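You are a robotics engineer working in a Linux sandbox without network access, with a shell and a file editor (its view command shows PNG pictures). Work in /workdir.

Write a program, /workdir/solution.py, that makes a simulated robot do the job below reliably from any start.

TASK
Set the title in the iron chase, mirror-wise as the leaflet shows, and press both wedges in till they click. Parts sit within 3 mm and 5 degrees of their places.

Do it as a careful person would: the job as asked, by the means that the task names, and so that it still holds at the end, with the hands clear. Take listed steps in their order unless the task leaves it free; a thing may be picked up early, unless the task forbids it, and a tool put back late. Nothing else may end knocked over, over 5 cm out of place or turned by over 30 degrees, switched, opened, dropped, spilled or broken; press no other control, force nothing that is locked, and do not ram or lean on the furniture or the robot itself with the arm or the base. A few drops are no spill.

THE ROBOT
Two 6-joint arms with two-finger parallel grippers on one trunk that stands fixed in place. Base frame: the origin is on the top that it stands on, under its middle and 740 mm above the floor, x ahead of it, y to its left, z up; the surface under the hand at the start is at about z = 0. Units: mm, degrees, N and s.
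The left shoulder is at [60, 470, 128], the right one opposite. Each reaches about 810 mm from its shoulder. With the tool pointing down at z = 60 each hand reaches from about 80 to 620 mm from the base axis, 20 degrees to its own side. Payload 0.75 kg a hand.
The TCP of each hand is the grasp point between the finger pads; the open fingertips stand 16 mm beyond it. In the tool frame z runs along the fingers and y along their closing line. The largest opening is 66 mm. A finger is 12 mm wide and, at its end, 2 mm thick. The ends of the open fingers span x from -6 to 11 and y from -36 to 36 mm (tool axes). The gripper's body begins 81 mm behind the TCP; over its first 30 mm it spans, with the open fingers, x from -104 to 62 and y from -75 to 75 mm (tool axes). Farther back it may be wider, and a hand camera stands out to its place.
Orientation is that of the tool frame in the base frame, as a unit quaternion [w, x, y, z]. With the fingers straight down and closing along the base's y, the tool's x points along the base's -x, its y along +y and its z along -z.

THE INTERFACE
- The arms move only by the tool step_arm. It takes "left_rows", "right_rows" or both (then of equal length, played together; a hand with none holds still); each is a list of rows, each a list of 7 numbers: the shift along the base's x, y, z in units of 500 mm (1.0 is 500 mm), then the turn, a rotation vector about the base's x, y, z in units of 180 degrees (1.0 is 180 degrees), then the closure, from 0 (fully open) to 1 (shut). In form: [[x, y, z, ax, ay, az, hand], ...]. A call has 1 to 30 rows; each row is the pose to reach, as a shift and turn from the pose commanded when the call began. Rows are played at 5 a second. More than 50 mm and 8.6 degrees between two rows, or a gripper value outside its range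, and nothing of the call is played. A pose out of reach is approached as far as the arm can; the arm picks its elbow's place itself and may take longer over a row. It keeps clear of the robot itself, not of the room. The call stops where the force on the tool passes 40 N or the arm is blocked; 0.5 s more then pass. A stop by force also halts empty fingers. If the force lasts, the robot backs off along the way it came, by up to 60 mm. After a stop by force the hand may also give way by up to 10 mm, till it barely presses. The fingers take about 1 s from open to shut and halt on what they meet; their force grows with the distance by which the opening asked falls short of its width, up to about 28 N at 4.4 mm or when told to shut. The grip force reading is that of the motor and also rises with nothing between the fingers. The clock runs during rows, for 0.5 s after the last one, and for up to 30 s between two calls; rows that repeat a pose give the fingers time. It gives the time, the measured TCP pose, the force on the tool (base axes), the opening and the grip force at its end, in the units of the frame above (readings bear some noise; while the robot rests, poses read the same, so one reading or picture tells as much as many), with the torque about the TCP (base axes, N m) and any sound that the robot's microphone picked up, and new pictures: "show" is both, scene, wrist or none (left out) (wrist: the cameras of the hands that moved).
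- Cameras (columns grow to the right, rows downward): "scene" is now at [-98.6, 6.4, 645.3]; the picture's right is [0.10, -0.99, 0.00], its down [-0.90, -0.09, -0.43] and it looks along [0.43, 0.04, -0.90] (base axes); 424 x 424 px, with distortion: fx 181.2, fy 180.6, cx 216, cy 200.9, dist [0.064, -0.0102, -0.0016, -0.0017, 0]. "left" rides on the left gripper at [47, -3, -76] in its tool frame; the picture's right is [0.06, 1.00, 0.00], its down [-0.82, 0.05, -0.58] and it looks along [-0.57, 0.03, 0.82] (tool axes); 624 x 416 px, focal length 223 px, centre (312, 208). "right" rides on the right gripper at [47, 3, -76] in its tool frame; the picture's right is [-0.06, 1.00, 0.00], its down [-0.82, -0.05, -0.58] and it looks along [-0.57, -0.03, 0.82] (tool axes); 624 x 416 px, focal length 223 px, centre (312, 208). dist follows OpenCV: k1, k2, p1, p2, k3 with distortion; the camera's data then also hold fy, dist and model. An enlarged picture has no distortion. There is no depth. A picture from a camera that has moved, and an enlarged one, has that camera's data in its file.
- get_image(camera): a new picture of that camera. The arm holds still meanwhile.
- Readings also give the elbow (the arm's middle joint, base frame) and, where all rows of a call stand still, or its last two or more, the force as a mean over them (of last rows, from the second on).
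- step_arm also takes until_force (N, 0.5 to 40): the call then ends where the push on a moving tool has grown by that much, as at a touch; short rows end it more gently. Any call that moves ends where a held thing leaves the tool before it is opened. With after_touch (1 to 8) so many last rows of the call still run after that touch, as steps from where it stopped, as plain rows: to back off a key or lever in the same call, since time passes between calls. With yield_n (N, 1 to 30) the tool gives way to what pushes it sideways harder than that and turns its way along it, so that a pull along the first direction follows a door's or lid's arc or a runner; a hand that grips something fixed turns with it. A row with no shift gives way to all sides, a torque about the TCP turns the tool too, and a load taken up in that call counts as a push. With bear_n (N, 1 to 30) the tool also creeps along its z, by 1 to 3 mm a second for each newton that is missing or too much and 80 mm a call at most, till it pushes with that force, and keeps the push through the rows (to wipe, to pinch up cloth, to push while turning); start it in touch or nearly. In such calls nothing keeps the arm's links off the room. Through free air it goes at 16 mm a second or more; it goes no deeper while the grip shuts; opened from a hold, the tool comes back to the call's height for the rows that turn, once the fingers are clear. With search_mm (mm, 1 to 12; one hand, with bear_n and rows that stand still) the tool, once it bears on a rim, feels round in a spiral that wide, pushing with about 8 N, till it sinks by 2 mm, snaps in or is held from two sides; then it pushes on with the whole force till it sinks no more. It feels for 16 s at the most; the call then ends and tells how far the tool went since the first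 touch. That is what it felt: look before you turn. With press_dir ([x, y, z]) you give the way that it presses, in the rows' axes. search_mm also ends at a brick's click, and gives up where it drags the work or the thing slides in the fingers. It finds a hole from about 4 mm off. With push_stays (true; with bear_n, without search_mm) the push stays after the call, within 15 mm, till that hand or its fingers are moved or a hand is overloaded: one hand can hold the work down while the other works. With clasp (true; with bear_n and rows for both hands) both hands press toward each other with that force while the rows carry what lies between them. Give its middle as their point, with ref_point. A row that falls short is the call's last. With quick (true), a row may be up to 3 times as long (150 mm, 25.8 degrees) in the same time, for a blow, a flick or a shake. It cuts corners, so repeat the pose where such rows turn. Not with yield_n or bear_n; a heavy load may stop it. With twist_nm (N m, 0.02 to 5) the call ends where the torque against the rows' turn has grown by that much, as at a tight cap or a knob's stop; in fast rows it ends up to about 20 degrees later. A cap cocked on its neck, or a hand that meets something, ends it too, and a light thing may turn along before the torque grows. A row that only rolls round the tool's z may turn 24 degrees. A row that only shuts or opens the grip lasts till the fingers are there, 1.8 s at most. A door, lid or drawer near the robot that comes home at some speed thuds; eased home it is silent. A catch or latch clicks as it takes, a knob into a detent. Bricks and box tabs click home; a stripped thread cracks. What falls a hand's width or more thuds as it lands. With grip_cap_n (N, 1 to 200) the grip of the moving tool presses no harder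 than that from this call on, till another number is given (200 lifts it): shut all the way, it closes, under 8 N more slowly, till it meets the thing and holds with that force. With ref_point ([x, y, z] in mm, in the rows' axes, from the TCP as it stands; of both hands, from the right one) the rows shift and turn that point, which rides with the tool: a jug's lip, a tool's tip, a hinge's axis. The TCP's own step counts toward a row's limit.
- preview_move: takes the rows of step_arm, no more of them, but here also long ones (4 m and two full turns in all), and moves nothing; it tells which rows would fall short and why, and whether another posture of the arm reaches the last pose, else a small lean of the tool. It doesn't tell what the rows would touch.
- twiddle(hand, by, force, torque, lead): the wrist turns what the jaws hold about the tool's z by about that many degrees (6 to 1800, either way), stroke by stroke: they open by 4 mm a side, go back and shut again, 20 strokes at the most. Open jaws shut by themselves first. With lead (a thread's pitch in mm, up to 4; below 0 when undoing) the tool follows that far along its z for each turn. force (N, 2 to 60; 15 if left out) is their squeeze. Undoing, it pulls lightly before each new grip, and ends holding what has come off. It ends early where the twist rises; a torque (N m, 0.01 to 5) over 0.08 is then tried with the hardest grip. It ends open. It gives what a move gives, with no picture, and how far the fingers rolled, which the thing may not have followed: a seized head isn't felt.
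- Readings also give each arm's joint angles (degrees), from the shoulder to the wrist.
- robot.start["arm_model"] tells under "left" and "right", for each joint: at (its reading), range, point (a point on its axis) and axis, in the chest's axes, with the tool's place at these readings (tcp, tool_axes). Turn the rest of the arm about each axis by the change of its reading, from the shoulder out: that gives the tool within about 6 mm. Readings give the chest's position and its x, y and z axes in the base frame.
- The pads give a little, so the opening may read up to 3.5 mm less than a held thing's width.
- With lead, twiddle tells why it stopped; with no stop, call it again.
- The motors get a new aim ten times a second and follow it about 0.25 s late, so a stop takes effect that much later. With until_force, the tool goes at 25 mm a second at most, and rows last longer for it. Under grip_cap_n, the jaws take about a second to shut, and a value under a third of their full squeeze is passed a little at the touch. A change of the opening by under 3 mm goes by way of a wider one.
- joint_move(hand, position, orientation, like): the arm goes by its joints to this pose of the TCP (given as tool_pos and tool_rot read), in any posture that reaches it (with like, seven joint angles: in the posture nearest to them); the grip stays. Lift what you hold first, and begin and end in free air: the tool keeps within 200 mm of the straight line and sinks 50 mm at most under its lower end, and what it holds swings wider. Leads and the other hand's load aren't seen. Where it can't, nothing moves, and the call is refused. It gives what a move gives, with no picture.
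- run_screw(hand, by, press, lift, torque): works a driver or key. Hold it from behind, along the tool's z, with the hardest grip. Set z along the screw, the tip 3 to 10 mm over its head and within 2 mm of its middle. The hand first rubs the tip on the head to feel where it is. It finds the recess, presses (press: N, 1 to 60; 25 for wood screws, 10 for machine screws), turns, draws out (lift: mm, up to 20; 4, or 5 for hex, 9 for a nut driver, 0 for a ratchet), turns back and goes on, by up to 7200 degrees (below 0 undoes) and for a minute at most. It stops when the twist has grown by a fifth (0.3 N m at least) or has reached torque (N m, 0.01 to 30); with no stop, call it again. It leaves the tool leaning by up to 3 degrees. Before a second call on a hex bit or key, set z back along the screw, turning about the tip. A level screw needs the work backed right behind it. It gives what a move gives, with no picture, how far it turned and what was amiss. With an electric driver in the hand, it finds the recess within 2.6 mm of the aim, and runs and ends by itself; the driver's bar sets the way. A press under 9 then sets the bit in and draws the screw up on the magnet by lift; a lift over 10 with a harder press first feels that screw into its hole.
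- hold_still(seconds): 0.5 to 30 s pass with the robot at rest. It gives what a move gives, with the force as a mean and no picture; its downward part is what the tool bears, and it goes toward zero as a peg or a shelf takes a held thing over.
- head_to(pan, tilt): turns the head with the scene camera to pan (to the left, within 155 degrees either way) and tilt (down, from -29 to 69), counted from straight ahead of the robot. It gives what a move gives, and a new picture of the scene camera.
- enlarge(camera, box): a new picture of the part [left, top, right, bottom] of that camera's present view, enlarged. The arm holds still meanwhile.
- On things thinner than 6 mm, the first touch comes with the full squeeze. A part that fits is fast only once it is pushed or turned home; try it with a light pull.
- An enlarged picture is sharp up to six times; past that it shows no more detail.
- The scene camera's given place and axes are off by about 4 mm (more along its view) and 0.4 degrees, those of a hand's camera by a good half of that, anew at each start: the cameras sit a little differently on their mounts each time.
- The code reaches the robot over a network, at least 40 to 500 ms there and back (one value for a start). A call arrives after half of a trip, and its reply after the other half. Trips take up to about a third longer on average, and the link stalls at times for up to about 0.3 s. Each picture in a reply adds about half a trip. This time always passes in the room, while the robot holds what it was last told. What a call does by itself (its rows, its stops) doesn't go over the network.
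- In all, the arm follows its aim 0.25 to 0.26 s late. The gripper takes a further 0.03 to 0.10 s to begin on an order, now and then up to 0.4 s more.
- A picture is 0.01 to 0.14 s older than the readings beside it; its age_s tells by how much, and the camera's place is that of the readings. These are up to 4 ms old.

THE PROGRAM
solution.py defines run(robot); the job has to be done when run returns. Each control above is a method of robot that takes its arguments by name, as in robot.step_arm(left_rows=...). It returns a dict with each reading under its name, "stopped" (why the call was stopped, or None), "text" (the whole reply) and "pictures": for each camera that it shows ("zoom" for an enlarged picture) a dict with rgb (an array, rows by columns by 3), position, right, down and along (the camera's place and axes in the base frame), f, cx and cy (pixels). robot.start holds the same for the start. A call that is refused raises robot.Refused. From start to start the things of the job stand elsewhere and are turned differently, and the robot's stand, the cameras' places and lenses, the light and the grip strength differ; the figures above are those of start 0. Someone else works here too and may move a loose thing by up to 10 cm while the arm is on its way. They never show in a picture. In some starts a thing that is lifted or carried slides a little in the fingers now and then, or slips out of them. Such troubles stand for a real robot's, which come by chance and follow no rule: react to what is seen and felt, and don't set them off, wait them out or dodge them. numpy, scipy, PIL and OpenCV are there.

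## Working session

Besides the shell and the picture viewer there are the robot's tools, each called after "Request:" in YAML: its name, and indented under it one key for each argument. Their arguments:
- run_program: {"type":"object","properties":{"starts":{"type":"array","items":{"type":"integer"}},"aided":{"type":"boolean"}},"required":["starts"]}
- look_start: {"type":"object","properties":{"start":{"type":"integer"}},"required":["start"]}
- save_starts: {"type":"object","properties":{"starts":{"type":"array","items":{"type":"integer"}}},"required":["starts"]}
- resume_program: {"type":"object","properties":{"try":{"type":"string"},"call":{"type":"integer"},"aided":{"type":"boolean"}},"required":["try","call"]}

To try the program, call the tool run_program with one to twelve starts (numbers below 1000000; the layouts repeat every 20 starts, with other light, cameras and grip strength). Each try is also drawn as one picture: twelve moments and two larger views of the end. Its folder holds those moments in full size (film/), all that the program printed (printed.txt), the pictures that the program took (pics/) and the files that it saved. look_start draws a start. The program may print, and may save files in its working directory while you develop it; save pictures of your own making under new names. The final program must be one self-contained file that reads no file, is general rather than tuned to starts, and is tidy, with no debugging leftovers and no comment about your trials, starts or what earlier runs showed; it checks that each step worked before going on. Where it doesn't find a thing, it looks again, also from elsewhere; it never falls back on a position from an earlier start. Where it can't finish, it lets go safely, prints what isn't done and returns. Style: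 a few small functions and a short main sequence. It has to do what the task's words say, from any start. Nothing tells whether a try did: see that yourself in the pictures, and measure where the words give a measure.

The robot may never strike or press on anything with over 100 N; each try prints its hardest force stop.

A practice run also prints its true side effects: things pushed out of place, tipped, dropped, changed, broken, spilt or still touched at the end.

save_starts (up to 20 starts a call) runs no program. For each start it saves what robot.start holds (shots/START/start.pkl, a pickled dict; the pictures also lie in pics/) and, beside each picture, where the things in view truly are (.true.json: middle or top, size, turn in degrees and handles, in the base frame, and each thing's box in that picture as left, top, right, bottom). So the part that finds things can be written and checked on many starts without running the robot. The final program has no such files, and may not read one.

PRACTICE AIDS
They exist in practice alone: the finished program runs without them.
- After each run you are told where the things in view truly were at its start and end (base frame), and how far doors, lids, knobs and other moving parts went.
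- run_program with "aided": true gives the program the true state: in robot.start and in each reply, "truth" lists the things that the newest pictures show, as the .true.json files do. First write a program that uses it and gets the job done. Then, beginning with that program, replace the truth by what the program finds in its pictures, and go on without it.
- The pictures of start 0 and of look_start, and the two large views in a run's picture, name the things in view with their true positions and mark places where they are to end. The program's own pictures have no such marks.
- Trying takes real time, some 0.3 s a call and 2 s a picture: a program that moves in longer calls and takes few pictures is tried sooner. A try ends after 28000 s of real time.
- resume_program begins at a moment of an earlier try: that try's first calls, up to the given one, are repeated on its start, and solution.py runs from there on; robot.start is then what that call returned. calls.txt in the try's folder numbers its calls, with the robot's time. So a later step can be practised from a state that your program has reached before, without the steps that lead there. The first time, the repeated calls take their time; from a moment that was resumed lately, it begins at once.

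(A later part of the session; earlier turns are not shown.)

Request:
run_program:
  starts: [7]

```text
start 7: the program ran to its end; ended at 3 s after 10 calls; force stops 0; side effects: none; picture: runs/003_start7/film.png
truly, at the start (base frame, mm): iron chase middle [288.0, 99.0, 9.0], turned -93.0 degrees; letter m type middle [321.0, -125.0, 12.0], turned -18.0 degrees; letter u type middle [322.0, 324.0, 12.0], turned 169.0 degrees; letter b type middle [176.0, 180.0, 12.0], turned -27.0 degrees; letter l type middle [313.0, 392.0, 12.0], turned -62.0 degrees; letter a type middle [330.0, -30.0, 12.0], turned -24.0 degrees; rosette type middle [161.0, -35.0, 12.0], turned -6.0 degrees; wooden spacer middle [239.0, 277.0, 10.0], turned 119.0 degrees; wooden spacer middle [58.0, -89.0, 10.0], turned -59.0 degrees; red wedge middle [389.0, 98.0, 11.0], turned -121.0 degrees; orange wedge middle [307.0, 247.0, 11.0], turned -21.0 degrees; tool leaflet middle [482.0, -470.0, 147.0], turned -90.0 degrees; iron tool stand middle [310.0, -470.0, 17.0], turned -90.0 degrees; white handle middle [335.0, -290.0, 45.0], turned -90.0 degrees; star head middle [343.0, -670.0, 34.0], turned -90.0 degrees; ferrule middle [225.0, -470.0, 7.0], turned -90.0 degrees
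truly, at the end (base frame, mm): iron chase middle [288.0, 99.0, 9.0], turned -93.0 degrees; letter m type middle [321.0, -125.0, 12.0], turned -18.0 degrees; letter u type middle [322.0, 324.0, 12.0], turned 169.0 degrees; letter b type middle [176.0, 180.0, 12.0], turned -27.0 degrees; letter l type middle [313.0, 392.0, 12.0], turned -62.0 degrees; letter a type middle [330.0, -30.0, 12.0], turned -24.0 degrees; rosette type middle [161.0, -35.0, 12.0], turned -6.0 degrees; wooden spacer middle [239.0, 277.0, 10.0], turned 119.0 degrees; wooden spacer middle [58.0, -89.0, 10.0], turned -59.0 degrees; red wedge middle [389.0, 98.0, 11.0], turned -121.0 degrees; orange wedge middle [307.0, 247.0, 11.0], turned -21.0 degrees; tool leaflet middle [482.0, -470.0, 147.0], turned -90.0 degrees; iron tool stand middle [310.0, -470.0, 17.0], turned -90.0 degrees; white handle middle [335.0, -290.0, 45.0], turned -90.0 degrees; star head middle [343.0, -670.0, 34.0], turned -90.0 degrees; ferrule middle [225.0, -470.0, 7.0], turned -90.0 degrees
 0.    ]), 'down': array([-0.6956, -0.1223, -0.7079]), 'along': array([ 0.6972,  0.1226, -0.7063]), 'f': 1112.2, 'cx': 343.8, 'cy': 376.7, 'age_s': 0.023} dict_keys(['stopped', 'text', '6.66 times; it has an f, cx and cy of its own', 'pictures'])
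b (424, 424, 3) {'position': array([-79. ,  14.2, 670.3]), 'right': array([ 0.1732, -0.9849,  0.    ]), 'down': array([-0.6956, -0.1223, -0.7079]), 'along': array([ 0.6972,  0.1226, -0.7063]), 'f': 1109.5, 'cx': 33.5, 'cy': 343.4, 'age_s': 0.029} dict_keys(['stopped', 'text', '6.65 times; it has an f, cx and cy of its own', 'pictures'])
c (424, 424, 3) {'position': array([-79. ,  14.2, 670.3]), 'right': array([ 0.1732, -0.9849,  0.    ]), 'down': array([-0.6956, -0.1223, -0.7079]), 'along': array([ 0.6972,  0.1226, -0.7063]), 'f': 1178.6, 'cx': 351.9, 'cy': 175.9, 'age_s': 0.022} dict_keys(['stopped', 'text', '7.06 times; it has an f, cx and cy of its own', 'pictures'])
d (424, 424, 3) {'position': array([-79. ,  14.2, 670.3]), 'right': array([ 0.1732, -0.9849,  0.    ]), 'down': array([-0.6956, -0.1223, -0.7079]), 'along': array([ 0.6972,  0.1226, -0.7063]), 'f': 1178.6, 'cx': 50.5, 'cy': 140.5, 'age_s': 0.041} dict_keys(['stopped', 'text', '7.06 times; it has an f, cx and cy of its own', 'pictures'])
e (424, 424, 3) {'position': array([-79. ,  14.2, 670.3]), 'right': array([ 0.1732, -0.9849,  0.    ]), 'down': array([-0.6956, -0.1223, -0.7079]), 'along': array([ 0.6972,  0.1226, -0.7063]), 'f': 1363.0, 'cx': 252.2, 'cy': -154.5, 'age_s': 0.051} dict_keys(['stopped', 'text', '8.17 times; it has an f, cx and cy of its own', 'pictures'])
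(416, 624, 3) {'position': array([264.8, 483.2, 315.9]), 'right': array([-0.0593,  0.9982,  0.001 ]), 'down': array([0.8274, 0.0485, 0.5595]), 'along': array([ 0.5585,  0.034 , -0.8288]), 'f': 464.5, 'cx': 312.0, 'cy': 224.6, 'age_s': 0.041} 2.08 times; it has an f, cx and cy of its own
(416, 624, 3) {'position': array([264.8, 483.2, 315.9]), 'right': array([-0.0593,  0.9982,  0.001 ]), 'down': array([0.8274, 0.0485, 0.5595]), 'along': array([ 0.5585,  0.034 , -0.8288]), 'f': 223.3, 'cx': 312.0, 'cy': 208.0, 'age_s': 0.018} 1.00 times; it has an f, cx and cy of its own
(424, 424, 3) {'position': array([-79. ,  14.2, 670.3]), 'right': array([ 0.1732, -0.9849,  0.    ]), 'down': array([-0.6956, -0.1223, -0.7079]), 'along': array([ 0.6972,  0.1226, -0.7063]), 'f': 178.6, 'cx': 214.5, 'cy': 212.5, 'age_s': 0.023} 1.07 times; it has an f, cx and cy of its own
taken
['Refused', 'start']
```

```bash
cd /workdir; ls runs/003_start7 runs/003_start7/pics; head -c 1500 runs/003_start7/printed.txt; python3 -c "
from PIL import Image
W=Image.new('RGB',(848,848))
for i,n in enumerate('abcd'):
    W.paste(Image.open(f'runs/003_start7/z_{n}.png'),(424*(i%2),424*(i//2)))
W.resize((1400,1400),Image.LANCZOS).save('pics/leaf.png')"
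```

```text
runs/003_start7:
calls.txt
film
film.png
pics
printed.txt
solution.py
z_a.png
z_b.png
z_c.png
z_d.png
z_e.png

runs/003_start7/pics:
000_left.json
000_left.png
000_right.json
000_right.png
000_scene.json
000_scene.png
001_scene.json
001_scene.png
002_zoom.json
002_zoom.png
003_zoom.json
003_zoom.png
004_zoom.json
004_zoom.png
005_zoom.json
005_zoom.png
006_zoom.json
006_zoom.png
007_zoom.json
007_zoom.png
008_zoom.json
008_zoom.png
009_zoom.json
009_zoom.png
010_left.json
010_left.png
t: 1.4
left_tool_pos: [310.4, 485.9, 240.1]
left_tool_rot: [-0.009, 0.0, 1.0, 0.0]
left_wrist_force: [1.3, 0.0, 1.8]
left_moment: [-0.02, 0.05, 0.02]
left_grip_width: 66.0
left_grasp_force: 0.0
left_joint angles: [-3.6, -19.7, 0.0, 108.0, -0.1, 92.9, -3.6]
left_elbow: [13.4, 467.8, 430.2]
right_tool_pos: [394.7, -469.5, 202.1]
right_tool_rot: [-0.01, 0.002, 1.0, 0.0]
right_wrist_force: [-3.1, 0.3, -1.6]
right_moment: [-0.05, -0.09, -0.04]
right_grip_width: 66.3
right_grasp_force: 0.1
right_joint angles: [0.1, -3.7, 0.0, 99.3, 0.0, 85.6, 0.2]
right_elbow: [101.5, -469.7, 431.3]
chest position: [-0.0, 0.1, 128.0]
chest axes: [[1.0, 0.0, 0.0], [0.0, 1.0, 0.0], [0.0, 0.0, 1.0]]
head pan, tilt: [10.0, 44.9]
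{'position': array([-79. ,  14.2, 670.2]), 'right': array([ 0.1731, -0.9849,  0.    ]), 'down': array([-0.6957, -0.1223, -0.7078]), 'along': array([ 0.6972,  0.1225, -0.7064]), 'f': 166.9, 'cx': 216.0, 'cy': 200.9, 'fy': 166.4, 'dist': array([ 0.064 , -0.0102, -0.0016, -0.0017,  0.    ]), 'model': 'radial', 'age_s': 0.023}
a (424, 424, 3) {'position': array([-79. ,  14.2, 670.3]), 'right': array([ 0.1731, -0.9849,  0.    ]), 'down': array([-0.6956, -0.1223, -0.7079]), 'along': array([ 0.6972,  0.1226, -0.7063]), 'f': 1112.2, 'cx': 343.8, 'cy': 376.7, 'age_s': 0.023} dict_keys(['stopped', 'text', '6.66 times; it has an f, cx and cy of its own', 'pictures'])
b (424, 424, 3) {'position': array([-79. ,  14.2, 670.3]), 'right': array([ 0.1732, -0.9849,  0.    ]), 'down': array([-0.6
```

View /workdir/pics/leaf.png

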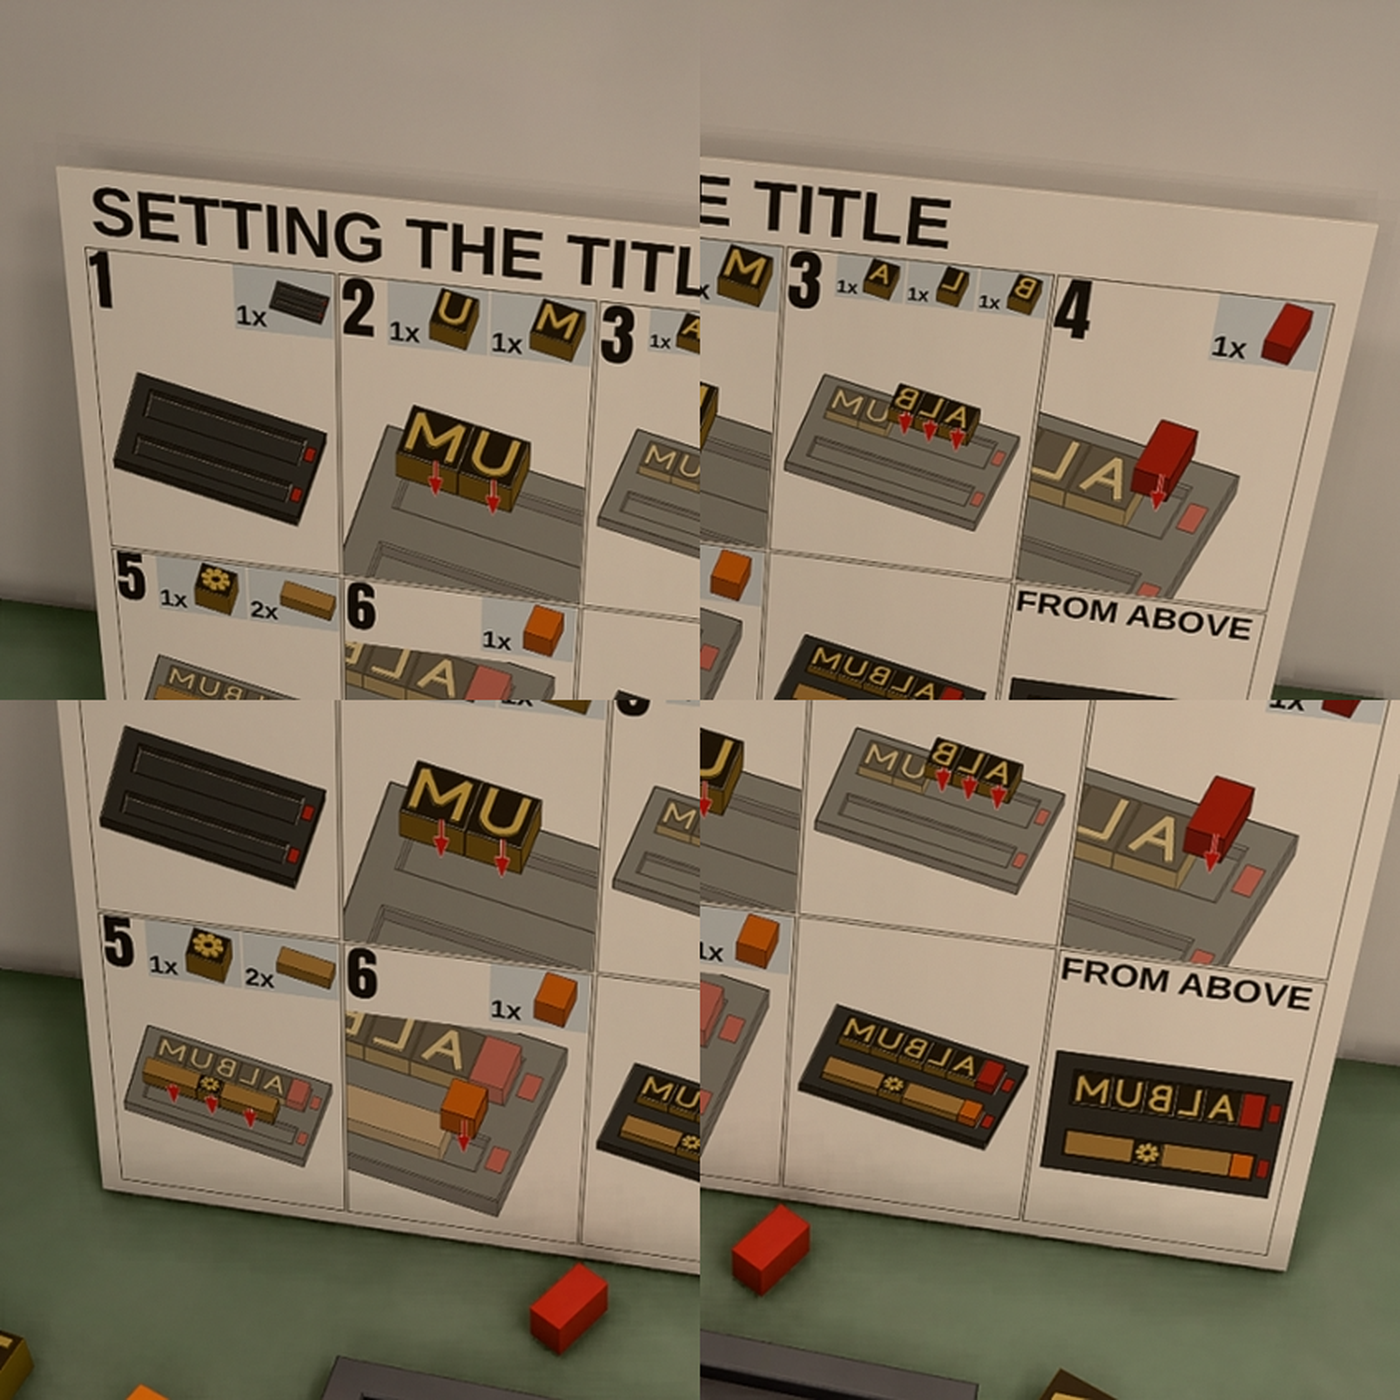

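View /workdir/runs/003_start7/z_e.png

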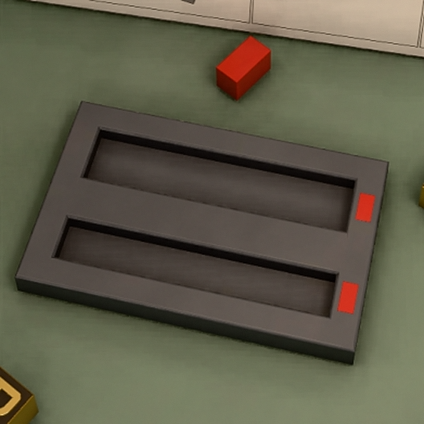

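View /workdir/runs/003_start7/film.png

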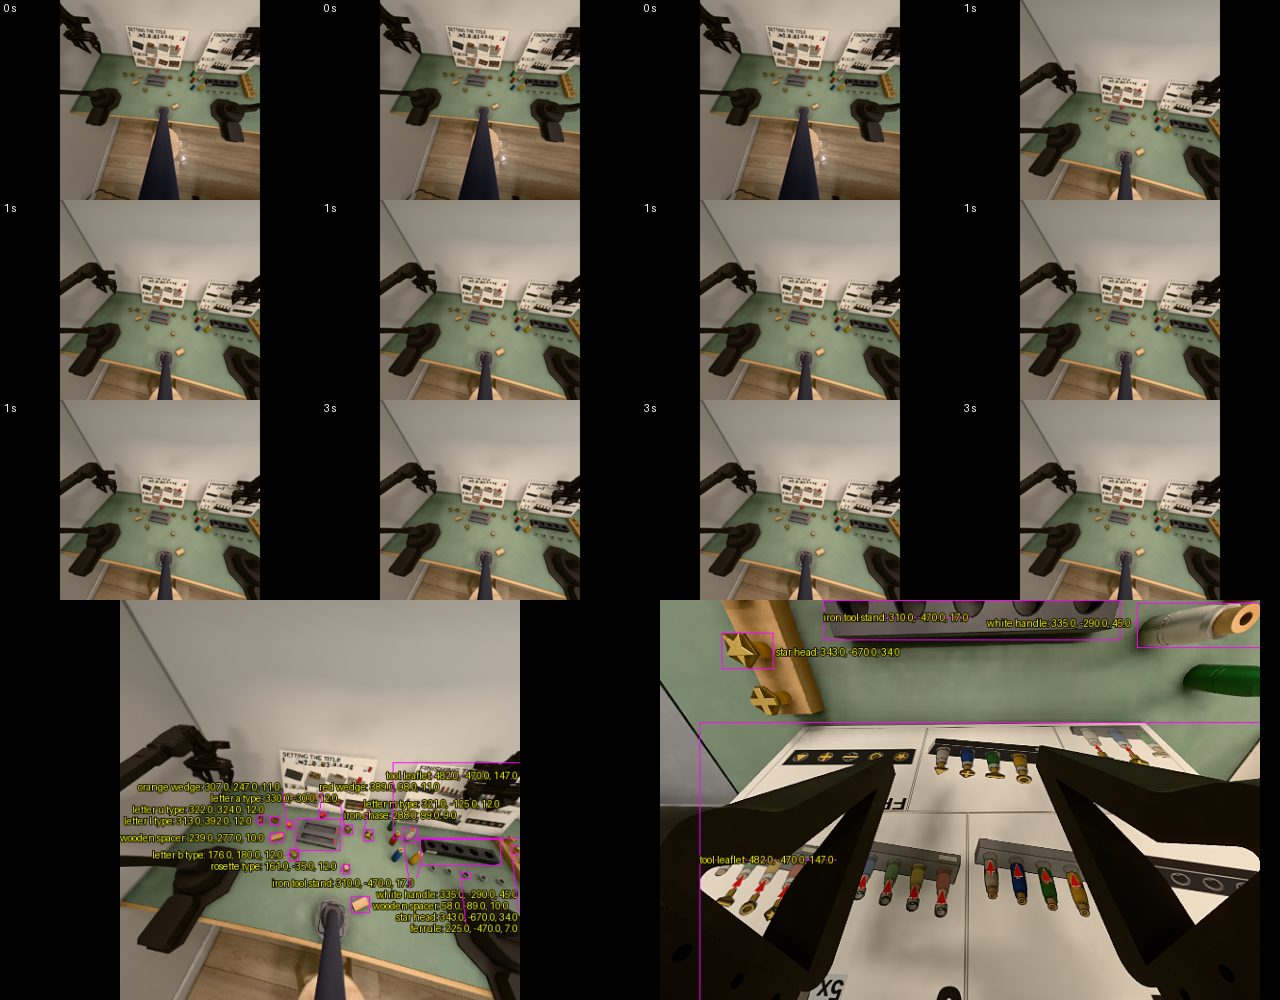

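```bash
mkdir -p /workdir/dev; cd /workdir; cat > dev/explib.py <<'E'
import numpy as np, cv2, pickle
from scipy.spatial.transform import Rotation as Rot
LOG=[]
def Rq(q): return Rot.from_quat([q[1],q[2],q[3],q[0]]).as_matrix()
DOWN=np.diag([-1.,1,-1])
def Rz(d): return Rot.from_euler('z',d,degrees=True).as_matrix()
class A:
    def __init__(s,robot,side):
        s.r=robot;s.side=side;s.upd(robot.start);s.g=0.
        s.cp=s.p.copy();s.cR=s.R.copy()
    def upd(s,r):
        s.last=r;s.p=np.array(r[s.side+'_tool_pos']);s.R=Rq(r[s.side+'_tool_rot']);s.q=r[s.side+'_joint angles'];s.f=r[s.side+'_wrist_force']
    def go(s,p,R=None,g=None,step=30,hold=0,tag='',**kw):
        p=np.array(p,float);R=s.cR if R is None else R
        if g is not None:s.g=g
        d=p-s.cp;w=Rot.from_matrix(R@s.cR.T).as_rotvec(degrees=True)
        n=int(max(1,np.ceil(np.linalg.norm(d)/step),np.ceil(np.linalg.norm(w)/8)))
        rows=[[*(d*k/n/500),*(w*k/n/180),s.g] for k in list(range(1,n+1))+[n]*hold]
        r=s.r.step_arm(**{s.side+'_rows':rows},**kw)
        s.cp=p;s.cR=R;s.upd(r)
        e=Rot.from_matrix(s.R@R.T).as_rotvec(degrees=True)
        print(tag,'t',r['t'],'cmd',p.round(1),'err',(s.p-p).round(1),e.round(2),'F',s.f,'w',r[s.side+'_grip_width'],'q',s.q,r['stopped'])
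        LOG.append(dict(tag=tag,cp=p,cR=R,r={k:v for k,v in r.items() if k!='pictures'}))
        return r
    def snap(s,name,box=None,cam=None):
        cam=cam or s.side
        z=s.r.enlarge(camera=cam,box=box)['pictures']['zoom'] if box else s.r.get_image(camera=cam)['pictures'][cam]
        pickle.dump(dict(pic=z,r={k:v for k,v in s.last.items() if k!='pictures'}),open(name+'.pkl','wb'))
        return z
def scene_zoom(robot,p,X,h,name):
    d=np.array(X)-p['position']
    c=np.array([d@p['right'],d@p['down'],d@p['along']])
    u,v=p['cx']+p['f']*c[0]/c[2],p['cy']+p['f']*c[1]/c[2]
    z=robot.enlarge(camera='scene',box=[int(u-h),int(v-h),int(u+h),int(v+h)])['pictures']['zoom']
    pickle.dump(dict(pic=z),open(name+'.pkl','wb'))
E
cat dev/explib.py > solution.py; cat >> solution.py <<'E'
def run(robot):
    a=A(robot,'left')
    sc=robot.head_to(pan=10,tilt=55)['pictures']['scene']
    scene_zoom(robot,sc,(288,99,10),24,'s_chase')
    a.go((290,130,130),DOWN,tag='over')
    a.go(a.cp,hold=3,tag='still')
    a.snap('h0'); scene_zoom(robot,sc,(290,130,200),50,'g0')
    a.go((290,100,80),tag='low')
    a.snap('h1'); a.snap('h1z',[100,0,524,282])
    a.go((290,100,80),Rz(-90)@DOWN,tag='turn'); a.snap('h2'); scene_zoom(robot,sc,(290,100,150),50,'g1')
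    a.go((290,100,80),Rz(-170)@DOWN,tag='turn'); a.snap('h3'); scene_zoom(robot,sc,(290,100,150),50,'g2')
    a.go((290,100,80),Rz(-90)@DOWN,tag='turn'); a.snap('h4')
    a.go((290,100,80),DOWN,tag='turn'); a.snap('h5')
    a.go((290,100,80),Rz(90)@DOWN,tag='turn',g=0.5); a.snap('h6'); scene_zoom(robot,sc,(290,100,150),50,'g3')
    a.go((290,100,60),g=1,hold=5,tag='low'); a.snap('h7')
    for ax in range(3):
        for sg in [1]*8+[-1]*12+[1]*4:
            d=np.zeros(3);d[ax]=sg*1.0
            a.go(a.cp+d,tag=f'ax{ax}')
        a.snap(f'k{ax}')
    print(a.last['text'])
    pickle.dump(LOG,open('log.pkl','wb'))
E
```

```text
(no output)
```

Request:
run_program:
  starts: [7]

```text
start 7: the program ran to its end; ended at 81 s after 99 calls; force stops 0; side effects: none; picture: runs/004_start7/film.png
truly, at the start (base frame, mm): iron chase middle [288.0, 99.0, 9.0], turned -93.0 degrees; letter m type middle [321.0, -125.0, 12.0], turned -18.0 degrees; letter u type middle [322.0, 324.0, 12.0], turned 169.0 degrees; letter b type middle [176.0, 180.0, 12.0], turned -27.0 degrees; letter l type middle [313.0, 392.0, 12.0], turned -62.0 degrees; letter a type middle [330.0, -30.0, 12.0], turned -24.0 degrees; rosette type middle [161.0, -35.0, 12.0], turned -6.0 degrees; wooden spacer middle [239.0, 277.0, 10.0], turned 119.0 degrees; wooden spacer middle [58.0, -89.0, 10.0], turned -59.0 degrees; red wedge middle [389.0, 98.0, 11.0], turned -121.0 degrees; orange wedge middle [307.0, 247.0, 11.0], turned -21.0 degrees; tool leaflet middle [482.0, -470.0, 147.0], turned -90.0 degrees; iron tool stand middle [310.0, -470.0, 17.0], turned -90.0 degrees; white handle middle [335.0, -290.0, 45.0], turned -90.0 degrees; star head middle [343.0, -670.0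, 34.0], turned -90.0 degrees; ferrule middle [225.0, -470.0, 7.0], turned -90.0 degrees
truly, at the end (base frame, mm): iron chase middle [295.0, 128.0, 9.0], turned -92.0 degrees; letter m type middle [321.0, -125.0, 12.0], turned -18.0 degrees; letter u type middle [322.0, 324.0, 12.0], turned 169.0 degrees; letter b type middle [176.0, 180.0, 12.0], turned -27.0 degrees; letter l type middle [313.0, 392.0, 12.0], turned -62.0 degrees; letter a type middle [330.0, -30.0, 12.0], turned -24.0 degrees; rosette type middle [161.0, -35.0, 12.0], turned -6.0 degrees; wooden spacer middle [239.0, 277.0, 10.0], turned 119.0 degrees; wooden spacer middle [58.0, -89.0, 10.0], turned -59.0 degrees; red wedge middle [389.0, 98.0, 11.0], turned -121.0 degrees; orange wedge middle [307.0, 247.0, 11.0], turned -21.0 degrees; tool leaflet middle [482.0, -470.0, 147.0], turned -90.0 degrees; title leaflet middle [482.0, 100.0, 147.0], turned -90.0 degrees; iron tool stand middle [310.0, -470.0, 17.0], turned -90.0 degrees; white handle middle [335.0, -290.0, 45.0], turned -90.0 degrees; star head middle [343.0, -670.0, 34.0], turned -90.0 degrees
11  0.65 -0.08] F [0.3, -0.1, -0.3] w 0.0 q [58.2, 22.0, 0.0, 92.9, -0.5, 67.1, 148.3] None
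ax2 t 73.0 cmd [290. 100.  62.] err [-0.3  2.8 -4.3] [ 1.86  0.57 -0.16] F [0.3, -2.3, 0.2] w 0.0 q [58.2, 22.0, 0.0, 92.9, -0.5, 66.9, 148.3] None
ax2 t 73.8 cmd [290. 100.  61.] err [-0.1  2.3 -3.4] [ 1.78  0.49 -0.16] F [0.6, -2.6, 1.0] w 0.0 q [58.2, 22.0, 0.0, 93.0, -0.5, 66.8, 148.3] None
ax2 t 74.6 cmd [290. 100.  60.] err [-0.1  2.4 -2.5] [ 1.62  0.49 -0.08] F [0.6, -1.3, 1.2] w 0.0 q [58.2, 22.0, 0.0, 93.0, -0.5, 66.7, 148.3] None
ax2 t 75.4 cmd [290. 100.  59.] err [ 0.1  2.1 -1.6] [ 1.54  0.4  -0.08] F [1.6, -1.4, 2.4] w 0.0 q [58.2, 22.0, 0.0, 93.0, -0.5, 66.5, 148.3] None
ax2 t 76.1 cmd [290. 100.  58.] err [ 0.4  1.9 -1.1] [ 1.54  0.4  -0.08] F [1.1, -2.2, 2.4] w 0.0 q [58.2, 22.0, 0.0, 93.1, -0.5, 66.3, 148.3] None
ax2 t 76.9 cmd [290. 100.  57.] err [ 0.4  1.8 -0.3] [ 1.54  0.24 -0.16] F [1.4, -1.1, 1.8] w 0.0 q [58.2, 22.0, 0.0, 93.1, -0.5, 66.3, 148.3] None
ax2 t 77.7 cmd [290. 100.  56.] err [0.6 1.6 0.5] [ 1.46  0.32 -0.16] F [-0.1, -1.1, 2.2] w 0.0 q [58.2, 22.0, 0.0, 93.2, -0.5, 66.1, 148.3] None
ax2 t 78.6 cmd [290. 100.  57.] err [ 0.3  1.6 -0.7] [ 1.46  0.32 -0.16] F [0.8, -0.8, 1.0] w 0.0 q [58.2, 22.0, 0.0, 93.2, -0.5, 66.1, 148.3] None
ax2 t 79.4 cmd [290. 100.  58.] err [ 0.1  1.8 -1.8] [ 1.46  0.32 -0.16] F [0.4, 0.0, 0.2] w 0.0 q [58.2, 22.0, 0.0, 93.2, -0.5, 66.1, 148.3] None
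ax2 t 80.2 cmd [290. 100.  59.] err [-0.1  2.2 -2.9] [ 1.54  0.41 -0.16] F [-0.5, 0.8, 1.2] w 0.0 q [58.2, 22.0, 0.0, 93.2, -0.5, 66.3, 148.3] None
ax2 t 80.9 cmd [290. 100.  60.] err [-0.4  2.7 -3.9] [ 1.78  0.49 -0.16] F [-0.5, 0.8, 0.5] w 0.0 q [58.2, 22.1, 0.0, 93.2, -0.5, 66.5, 148.3] None
t: 80.9
left_tool_pos: [289.6, 102.7, 56.1]
left_tool_rot: [0.008, -0.706, 0.708, 0.014]
left_wrist_force: [-0.5, 0.8, 0.5]
left_moment: [-0.08, -0.05, -0.02]
left_grip_width: 0.0
left_grasp_force: 25.5
left_joint angles: [58.2, 22.1, 0.0, 93.2, -0.5, 66.5, 148.3]
left_elbow: [149.7, 325.2, 382.8]
right_tool_pos: [394.7, -469.5, 202.2]
right_tool_rot: [-0.011, 0.002, 1.0, 0.001]
right_wrist_force: [-1.1, 0.1, 0.2]
right_moment: [-0.01, -0.02, 0.0]
right_grip_width: 66.3
right_grasp_force: 0.1
right_joint angles: [0.1, -3.6, 0.0, 99.2, 0.1, 85.7, 0.2]
right_elbow: [101.5, -469.7, 431.3]
left joints allow a turn about the tool's z of: [320.0, -20.0]
chest position: [-0.0, 0.1, 128.0]
chest axes: [[1.0, 0.0, 0.0], [0.0, 1.0, 0.0], [0.0, 0.0, 1.0]]
head pan, tilt: [9.9, 55.1]
```

```bash
cd /workdir; cut -c1-170 runs/004_start7/printed.txt | sed -e 's/cmd //' | head -70 | awk 'NR<=9{print;next}{sub(/ w [0-9.]+/,"");print}' | cut -c1-150; cat > dev/mont.py <<'E'
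import sys,pickle,numpy as np,cv2
from PIL import Image
def load(f):
    if f.endswith('.pkl'): return pickle.load(open(f,'rb'))['pic']['rgb']
    return np.array(Image.open(f).convert('RGB'))
def mont(ims,cols,out,scale=1):
    h=max(i.shape[0] for i in ims);w=max(i.shape[1] for i in ims)
    rows=-(-len(ims)//cols)
    W=np.zeros((rows*h,cols*w,3),np.uint8)
    for k,i in enumerate(ims): W[k//cols*h:k//cols*h+i.shape[0],k%cols*w:k%cols*w+i.shape[1]]=i
    if scale!=1: W=cv2.resize(W,None,fx=scale,fy=scale,interpolation=cv2.INTER_AREA if scale<1 else cv2.INTER_CUBIC)
    Image.fromarray(W).save(out)
if __name__=='__main__':
    mont([load(f) for f in sys.argv[4:]],int(sys.argv[2]),sys.argv[1],float(sys.argv[3]))
E
R=runs/004_start7; python3 dev/mont.py pics/m.png 2 1 $R/h0.pkl $R/h1z.pkl $R/h2.pkl $R/h7.pkl;  python3 dev/mont.py pics/m2.png 4 0.9 $R/g0.pkl $R/g1.pkl $R/g2.pkl $R/g3.pkl
```

```text
over t 4.5 [290. 130. 130.] err [-1.9  5.1 -3.3] [ 1.38  0.   -0.34] F [-3.0, 5.8, -0.8] w 66.0 q [56.1, 12.0, 0.0, 93.9, -0.7, 75.2, 55.9] None
still t 5.9 [290. 130. 130.] err [-1.2  4.3 -3.4] [ 1.26  0.   -0.34] F [-4.0, 5.3, -0.6] w 66.0 q [56.1, 12.2, 0.0, 93.8, -0.7, 75.2, 55.9] None
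low t 7.1 [290. 100.  80.] err [-1.5  6.7 -1.4] [ 1.38  0.   -0.11] F [-3.0, 7.0, -0.2] w 66.0 q [58.2, 19.3, 0.0, 92.8, -0.7, 69.1, 58.3] None
turn t 10.3 [290. 100.  80.] err [-3.   1.6 -3.2] [0.16 0.49 0.16] F [-2.1, 0.8, -0.2] w 66.0 q [58.2, 19.6, 0.0, 92.8, 0.4, 68.0, -31.8] None
turn t 13.3 [290. 100.  80.] err [-2.7  3.8 -3.2] [0.93 1.23 0.55] F [-4.2, 4.6, 0.0] w 66.0 q [57.9, 19.9, 0.0, 92.3, 0.6, 69.2, -111.8] None
turn t 16.3 [290. 100.  80.] err [ 0.2  1.7 -5.6] [ 0.16  0.49 -0.49] F [3.1, -4.2, -0.1] w 66.0 q [57.9, 20.1, 0.0, 92.5, 0.3, 67.9, -32.8] None
turn t 19.4 [290. 100.  80.] err [-0.2  4.1 -6.2] [ 1.15  0.   -0.46] F [1.4, 0.3, -0.4] w 66.0 q [58.2, 20.1, 0.0, 92.7, -0.7, 68.3, 57.8] None
turn t 22.6 [290. 100.  80.] err [-0.9  3.8 -3.2] [ 1.78  0.49 -0.4 ] F [-3.1, 3.4, -0.5] w 33.1 q [58.2, 20.3, 0.0, 91.7, -0.5, 69.7, 148.0] None
low t 24.5 [290. 100.  60.] err [1.  1.3 0.5] [ 1.3   0.16 -0.16] F [0.2, -0.7, 1.8] w 0.0 q [58.2, 21.7, 0.0, 92.9, -0.6, 66.6, 148.2] None
ax0 t 25.4 [291. 100.  60.] err [0.  1.4 0.4] [ 1.3   0.16 -0.16] F [0.2, 0.5, 2.2] q [58.2, 21.7, 0.0, 92.9, -0.6, 66.6, 148.2] None
ax0 t 26.2 [292. 100.  60.] err [-1.   1.5  0.2] [ 1.3   0.16 -0.16] F [-0.3, 0.8, 2.1] q [58.2, 21.7, 0.0, 92.9, -0.6, 66.6, 148.2] None
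ax0 t 27.2 [293. 100.  60.] err [-2.4  2.  -1.1] [ 1.62  0.32 -0.16] F [-2.5, 3.1, 0.2] q [58.2, 21.9, 0.0, 92.9, -0.6, 66.7, 148.1] None
ax0 t 28.0 [294. 100.  60.] err [-3.6  2.3 -1.6] [ 1.7   0.41 -0.16] F [-2.9, 3.9, 0.6] q [58.2, 21.9, 0.0, 92.9, -0.6, 66.7, 148.1] None
ax0 t 28.8 [295. 100.  60.] err [-4.   2.8 -2.1] [ 1.7   0.41 -0.16] F [-3.0, 4.8, 0.4] q [58.1, 22.0, 0.0, 92.9, -0.6, 66.7, 148.0] None
ax0 t 29.5 [296. 100.  60.] err [-4.7  3.1 -3. ] [ 1.94  0.49 -0.16] F [-4.8, 6.0, -0.6] q [58.0, 22.1, 0.0, 92.8, -0.6, 66.8, 148.0] None
ax0 t 30.3 [297. 100.  60.] err [-4.4  2.7 -3.5] [ 1.94  0.49 -0.16] F [-4.1, 5.5, -0.3] q [57.9, 22.4, 0.0, 92.6, -0.6, 66.9, 147.9] None
ax0 t 31.1 [298. 100.  60.] err [-3.7  2.5 -3. ] [ 1.94  0.49 -0.16] F [-4.4, 6.5, 0.3] q [57.7, 22.5, 0.0, 92.3, -0.6, 67.0, 147.7] None
ax0 t 31.8 [297. 100.  60.] err [-2.6  2.5 -2.9] [ 1.94  0.49 -0.16] F [-2.9, 4.9, 0.9] q [57.7, 22.5, 0.0, 92.2, -0.6, 67.1, 147.7] None
ax0 t 32.6 [296. 100.  60.] err [-1.5  2.4 -2.9] [ 1.78  0.49 -0.16] F [-0.4, 0.5, 0.5] q [57.7, 22.5, 0.0, 92.2, -0.6, 67.0, 147.7] None
ax0 t 33.4 [295. 100.  60.] err [-0.4  2.4 -2.9] [ 1.78  0.49 -0.16] F [-1.0, 0.8, 0.0] q [57.7, 22.5, 0.0, 92.2, -0.6, 67.0, 147.7] None
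ax0 t 34.2 [294. 100.  60.] err [ 0.6  2.4 -3. ] [ 1.78  0.49 -0.16] F [1.3, -0.5, 1.3] q [57.7, 22.5, 0.0, 92.2, -0.6, 67.0, 147.7] None
ax0 t 34.9 [293. 100.  60.] err [ 1.4  2.6 -3.3] [ 1.78  0.49 -0.16] F [3.3, -3.8, 0.9] q [57.7, 22.5, 0.0, 92.3, -0.6, 67.0, 147.7] None
ax0 t 35.7 [292. 100.  60.] err [ 1.9  3.3 -4.4] [ 1.94  0.65 -0.16] F [3.2, -4.3, 0.2] q [57.7, 22.5, 0.0, 92.5, -0.6, 66.8, 147.7] None
ax0 t 36.5 [291. 100.  60.] err [ 2.1  3.3 -4.9] [ 2.03  0.57 -0.16] F [3.8, -4.2, 0.5] q [57.8, 22.5, 0.0, 92.6, -0.6, 66.8, 147.9] None
ax0 t 37.2 [290. 100.  60.] err [ 2.6  3.4 -5.5] [ 2.03  0.57 -0.16] F [3.1, -3.6, -0.1] q [57.9, 22.5, 0.0, 92.8, -0.6, 66.7, 147.9] None
ax0 t 38.0 [289. 100.  60.] err [ 1.5  3.4 -6.2] [ 2.11  0.65 -0.16] F [3.8, -5.5, 0.3] q [58.1, 22.5, 0.0, 93.0, -0.6, 66.6, 148.1] None
ax0 t 38.8 [288. 100.  60.] err [ 2.2  3.  -6.2] [ 2.11  0.65 -0.16] F [3.3, -5.5, 0.6] q [58.1, 22.5, 0.0, 93.0, -0.6, 66.5, 148.2] None
ax0 t 39.6 [287. 100.  60.] err [ 1.8  2.7 -7.1] [ 2.11  0.65 -0.16] F [3.0, -4.0, -0.6] q [58.3, 22.5, 0.0, 93.2, -0.6, 66.4, 148.4] None
ax0 t 40.3 [286. 100.  60.] err [ 1.7  3.2 -8.2] [ 2.35  0.73 -0.08] F [3.6, -6.9, 0.3] q [58.4, 22.5, 0.0, 93.4, -0.6, 66.4, 148.5] None
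ax0 t 41.1 [287. 100.  60.] err [ 0.6  3.2 -8.1] [2.27 0.81 0.  ] F [2.2, -4.0, -0.8] q [58.4, 22.5, 0.0, 93.4, -0.6, 66.4, 148.5] None
ax0 t 41.9 [288. 100.  60.] err [-0.5  3.2 -8.1] [2.27 0.81 0.  ] F [1.8, -1.5, -1.5] q [58.4, 22.4, 0.0, 93.4, -0.6, 66.4, 148.5] None
ax0 t 42.6 [289. 100.  60.] err [-1.5  3.2 -8. ] [2.27 0.81 0.  ] F [0.1, -0.5, -2.3] q [58.4, 22.4, 0.0, 93.4, -0.6, 66.4, 148.5] None
ax0 t 43.4 [290. 100.  60.] err [-2.5  3.3 -7.9] [2.27 0.81 0.  ] F [-0.3, 0.0, -1.2] q [58.4, 22.4, 0.0, 93.4, -0.6, 66.4, 148.5] None
ax1 t 44.3 [290. 101.  60.] err [-2.4  2.3 -7.8] [2.27 0.81 0.  ] F [1.5, -2.1, -1.8] q [58.4, 22.4, 0.0, 93.4, -0.5, 66.4, 148.5] None
ax1 t 45.1 [290. 102.  60.] err [-2.4  1.3 -7.7] [2.27 0.81 0.  ] F [1.2, -3.3, -2.4] q [58.4, 22.4, 0.0, 93.4, -0.5, 66.4, 148.5] None
ax1 t 45.9 [290. 103.  60.] err [-2.4  0.4 -7.7] [ 2.27  0.81 -0.16] F [3.1, -5.7, -1.3] q [58.4, 22.4, 0.0, 93.4, -0.5, 66.4, 148.4] None
ax1 t 46.6 [290. 104.  60.] err [-2.3  0.6 -8.7] [ 2.27  0.81 -0.16] F [3.0, -6.3, -1.3] q [58.3, 22.4, 0.0, 93.7, -0.5, 66.3, 148.3] None
ax1 t 47.4 [290. 105.  60.] err [-2.  -0.1 -8.7] [ 2.27  0.81 -0.16] F [3.5, -5.8, -0.2] q [58.3, 22.4, 0.0, 93.7, -0.5, 66.3, 148.2] None
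ax1 t 48.2 [290. 106.  60.] err [-2.5  0.6 -9.1] [ 2.35  0.89 -0.32] F [3.8, -7.5, -1.1] q [58.2, 22.2, 0.0, 94.0, -0.5, 66.2, 148.1] None
ax1 t 49.0 [290. 107.  60.] err [-2.6  0.7 -9.5] [ 2.35  0.89 -0.16] F [3.9, -7.5, -1.3] q [58.1, 22.0, 0.0, 94.4, -0.5, 66.0, 148.1] None
ax1 t 49.7 [290. 108.  60.] err [-3.1  1.2 -9.4] [ 2.35  0.89 -0.16] F [3.2, -7.1, -0.9] q [58.1, 21.8, 0.0, 94.8, -0.5, 65.9, 148.1] None
ax1 t 50.5 [290. 107.  60.] err [-2.9  2.4 -9.4] [ 2.35  0.89 -0.16] F [3.5, -4.5, -1.5] q [58.1, 21.8, 0.0, 94.8, -0.5, 65.9, 148.0] None
ax1 t 51.3 [290. 106.  60.] err [-3.   3.7 -9.3] [ 2.51  0.89 -0.16] F [0.5, -1.4, -2.7] q [58.0, 21.8, 0.0, 94.8, -0.5, 66.0, 148.0] None
ax1 t 52.1 [290. 105.  60.] err [-3.2  4.8 -9.2] [ 2.51  0.89 -0.16] F [-1.0, -0.6, -2.3] q [58.0, 21.8, 0.0, 94.8, -0.5, 66.1, 148.0] None
ax1 t 52.8 [290. 104.  60.] err [-2.8  5.1 -8.1] [ 2.51  0.89 -0.16] F [-1.9, 2.2, -2.7] q [58.0, 21.8, 0.0, 94.6, -0.5, 66.2, 148.0] None
ax1 t 53.6 [290. 103.  60.] err [-2.4  5.3 -7.3] [ 2.35  0.89 -0.16] F [-2.6, 2.5, -1.0] q [58.0, 21.8, 0.0, 94.4, -0.5, 66.3, 148.0] None
ax1 t 54.4 [290. 102.  60.] err [-1.9  5.8 -6.6] [ 2.27  0.81 -0.16] F [-2.7, 4.0, -0.8] q [58.0, 21.8, 0.0, 94.2, -0.5, 66.3, 148.0] None
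ax1 t 55.1 [290. 101.  60.] err [-0.9  5.4 -5.2] [ 1.94  0.65 -0.16] F [-3.4, 5.0, -1.8] q [58.0, 21.8, 0.0, 93.9, -0.5, 66.4, 148.0] None
ax1 t 55.9 [290. 100.  60.] err [-0.8  6.2 -5. ] [ 1.94  0.65 -0.16] F [-2.1, 4.1, -1.1] q [58.0, 21.8, 0.0, 93.9, -0.5, 66.4, 148.0] None
ax1 t 56.7 [290.  99.  60.] err [-0.4  6.2 -4. ] [ 1.86  0.57 -0.16] F [-3.4, 6.0, -0.6] q [58.0, 21.8, 0.0, 93.6, -0.5, 66.5, 148.0] None
ax1 t 57.5 [290.  98.  60.] err [ 0.3  6.7 -3.4] [1.86 0.57 0.  ] F [-3.6, 7.1, -0.8] q [58.0, 21.8, 0.0, 93.4, -0.5, 66.5, 148.1] None
ax1 t 58.2 [290.  97.  60.] err [-0.3  6.8 -4. ] [1.86 0.57 0.  ] F [-3.0, 5.5, 0.5] q [58.1, 22.0, 0.0, 93.3, -0.5, 66.6, 148.2] None
ax1 t 59.0 [290.  96.  60.] err [-0.1  7.  -3.4] [1.86 0.57 0.  ] F [-3.4, 6.4, -0.6] q [58.2, 22.1, 0.0, 93.1, -0.5, 66.7, 148.2] None
ax1 t 59.8 [290.  97.  60.] err [-0.1  5.9 -3.4] [1.86 0.57 0.  ] F [-2.8, 5.6, 0.7] q [58.2, 22.1, 0.0, 93.0, -0.5, 66.7, 148.2] None
ax1 t 60.6 [290.  98.  60.] err [-0.1  4.8 -3.3] [1.86 0.57 0.  ] F [-1.7, 2.7, -0.2] q [58.2, 22.1, 0.0, 93.0, -0.5, 66.7, 148.2] None
ax1 t 61.3 [290.  99.  60.] err [-0.1  3.7 -3.4] [1.86 0.57 0.  ] F [0.3, 1.1, 1.1] q [58.2, 22.1, 0.0, 93.0, -0.5, 66.7, 148.2] None
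ax1 t 62.1 [290. 100.  60.] err [-0.1  2.7 -3.4] [1.86 0.57 0.  ] F [0.0, -1.0, 1.0] q [58.2, 22.1, 0.0, 93.0, -0.5, 66.7, 148.2] None
ax2 t 63.0 [290. 100.  61.] err [-0.2  2.8 -4.4] [1.86 0.57 0.  ] F [1.4, -0.6, 0.3] q [58.2, 22.1, 0.0, 93.0, -0.5, 66.7, 148.2] None
ax2 t 63.8 [290. 100.  62.] err [-0.2  2.8 -5.4] [1.86 0.57 0.  ] F [0.5, -1.1, -0.4] q [58.2, 22.1, 0.0, 93.0, -0.5, 66.7, 148.2] None
ax2 t 64.5 [290. 100.  63.] err [-0.4  3.  -6.4] [1.86 0.57 0.  ] F [1.1, -2.0, -0.3] q [58.2, 22.1, 0.0, 93.0, -0.5, 66.8, 148.2] None
ax2 t 65.3 [290. 100.  64.] err [-0.7  3.4 -7.4] [ 2.03  0.73 -0.16] F [2.4, -1.8, -0.1] q [58.2, 22.1, 0.0, 93.0, -0.5, 66.9, 148.3] None
ax2 t 66.1 [290. 100.  65.] err [-1.4  4.5 -8.2] [ 2.35  0.89 -0.08] F [-0.4, 0.8, -1.9] q [58.2, 22.1, 0.0, 93.0, -0.5, 67.3, 148.2] None
ax2 t 66.9 [290. 100.  66.] err [-1.8  5.  -9. ] [ 2.43  0.97 -0.08] F [0.1, -0.2, -2.6] q [58.2, 22.1, 0.0, 93.0, -0.5, 67.5, 148.2] None
ax2 t 67.6 [290. 100.  67.] err [-1.8  5.  -9.9] [ 2.43  0.97 -0.08] F [0.3, 0.3, -3.1] q [58.2, 22.1, 0.0, 93.0, -0.5, 67.6, 148.2] None
ax2 t 68.4 [290. 100.  68.] err [ -2.2   5.5 -11. ] [ 2.68  1.05 -0.08] F [-0.4, 0.9, -2.8] q [58.2, 22.1, 0.0, 93.0, -0.5, 67.7, 148.3] None
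ax2 t 69.2 [290. 100.  67.] err [-2.1  5.4 -9.8] [ 2.59  1.14 -0.08] F [0.7, -0.6, -1.6] q [58.2, 22.0, 0.0, 93.0, -0.5, 67.7, 148.3] None
ax2 t 70.0 [290. 100.  66.] err [-2.   5.2 -8.7] [2.59 0.97 0.  ] F [-0.1, -0.5, -2.4] q [58.2, 22.0, 0.0, 93.0, -0.5, 67.7, 148.3] None
ax2 t 70.7 [290. 100.  65.] err [-1.4  4.4 -7.6] [2.35 0.89 0.  ] F [0.9, -0.4, 0.0] q [58.2, 22.0, 0.0, 93.0, -0.5, 67.4, 148.3] None
ax2 t 71.5 [290. 100.  64.] err [-1.4  4.3 -6.5] [2.35 0.89 0.  ] F [0.5, -0.9, 0.1] q [58.2, 22.0, 0.0, 92.9, -0.5, 67.4, 148.3] None
ax2 t 72.3 [290. 100.  63.] err [-0.6  3.5 -5.3] [ 2.11  0.65 -0.08] F [0.3, -0.1, -0.3] q [58.2, 22.0, 0.0, 92.9, -0.5, 67.1, 148.3] None
```

View /workdir/pics/m.png

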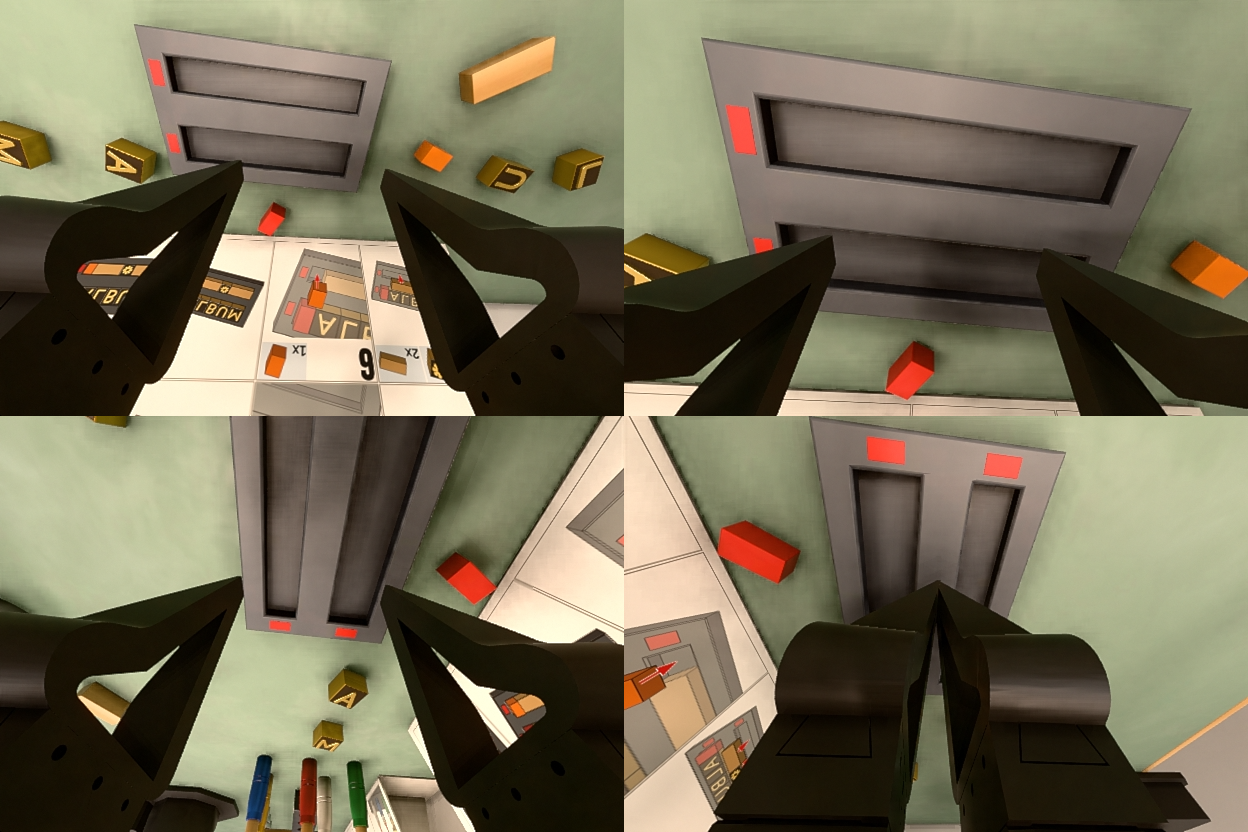

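View /workdir/pics/m2.png

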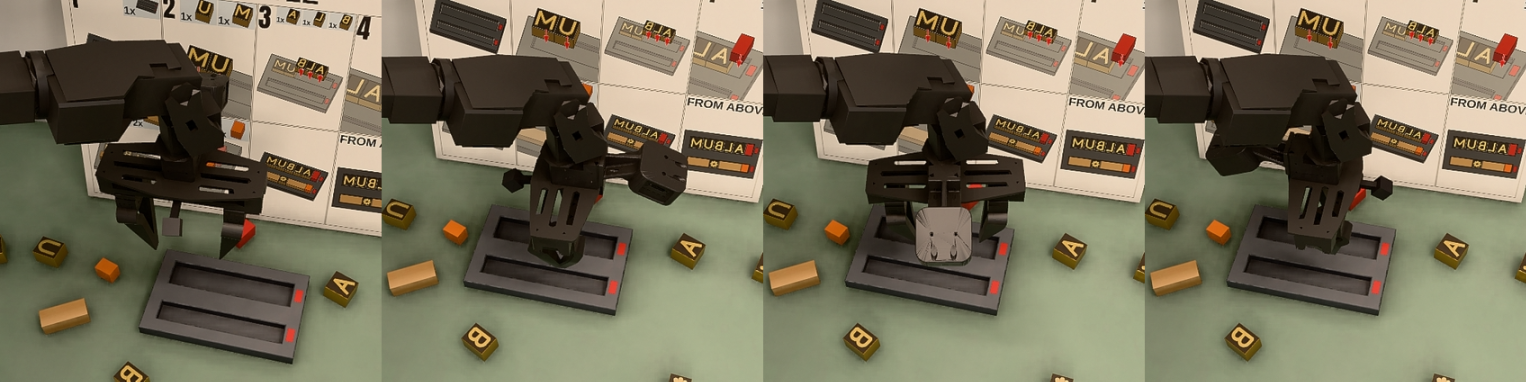

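```bash
cd /workdir; cat > dev/m1.py <<'E'
import sys; sys.path.insert(0,'dev')
from mont import *
from scipy.optimize import least_squares
from scipy.spatial.transform import Rotation as Rot
from scipy.ndimage import map_coordinates, gaussian_filter
d=pickle.load(open('runs/004_start7/h1z.pkl','rb'));p=d['pic'];im=p['rgb'].astype(float)
K=np.array([[p['f'],0,p['cx']],[0,p['f'],p['cy']],[0,0,1]])
print(K)
d0=pickle.load(open('runs/004_start7/h0.pkl','rb'));p=d0['pic'];im=p['rgb'].astype(float)
K=np.array([[p['f'],0,p['cx']],[0,p['f'],p['cy']],[0,0,1]])
obj=np.array([[88,-55,18],[-88,-55,18],[-88,55,18],[88,55,18]],float)
Image.fromarray(p['rgb'][10:210,120:410]).resize((290*5,200*5),Image.BICUBIC).save('pics/m.png')
E
python3 dev/m1.py
```

```text
[[328.7   0.  312. ]
 [  0.  328.7 306.1]
 [  0.    0.    1. ]]
```

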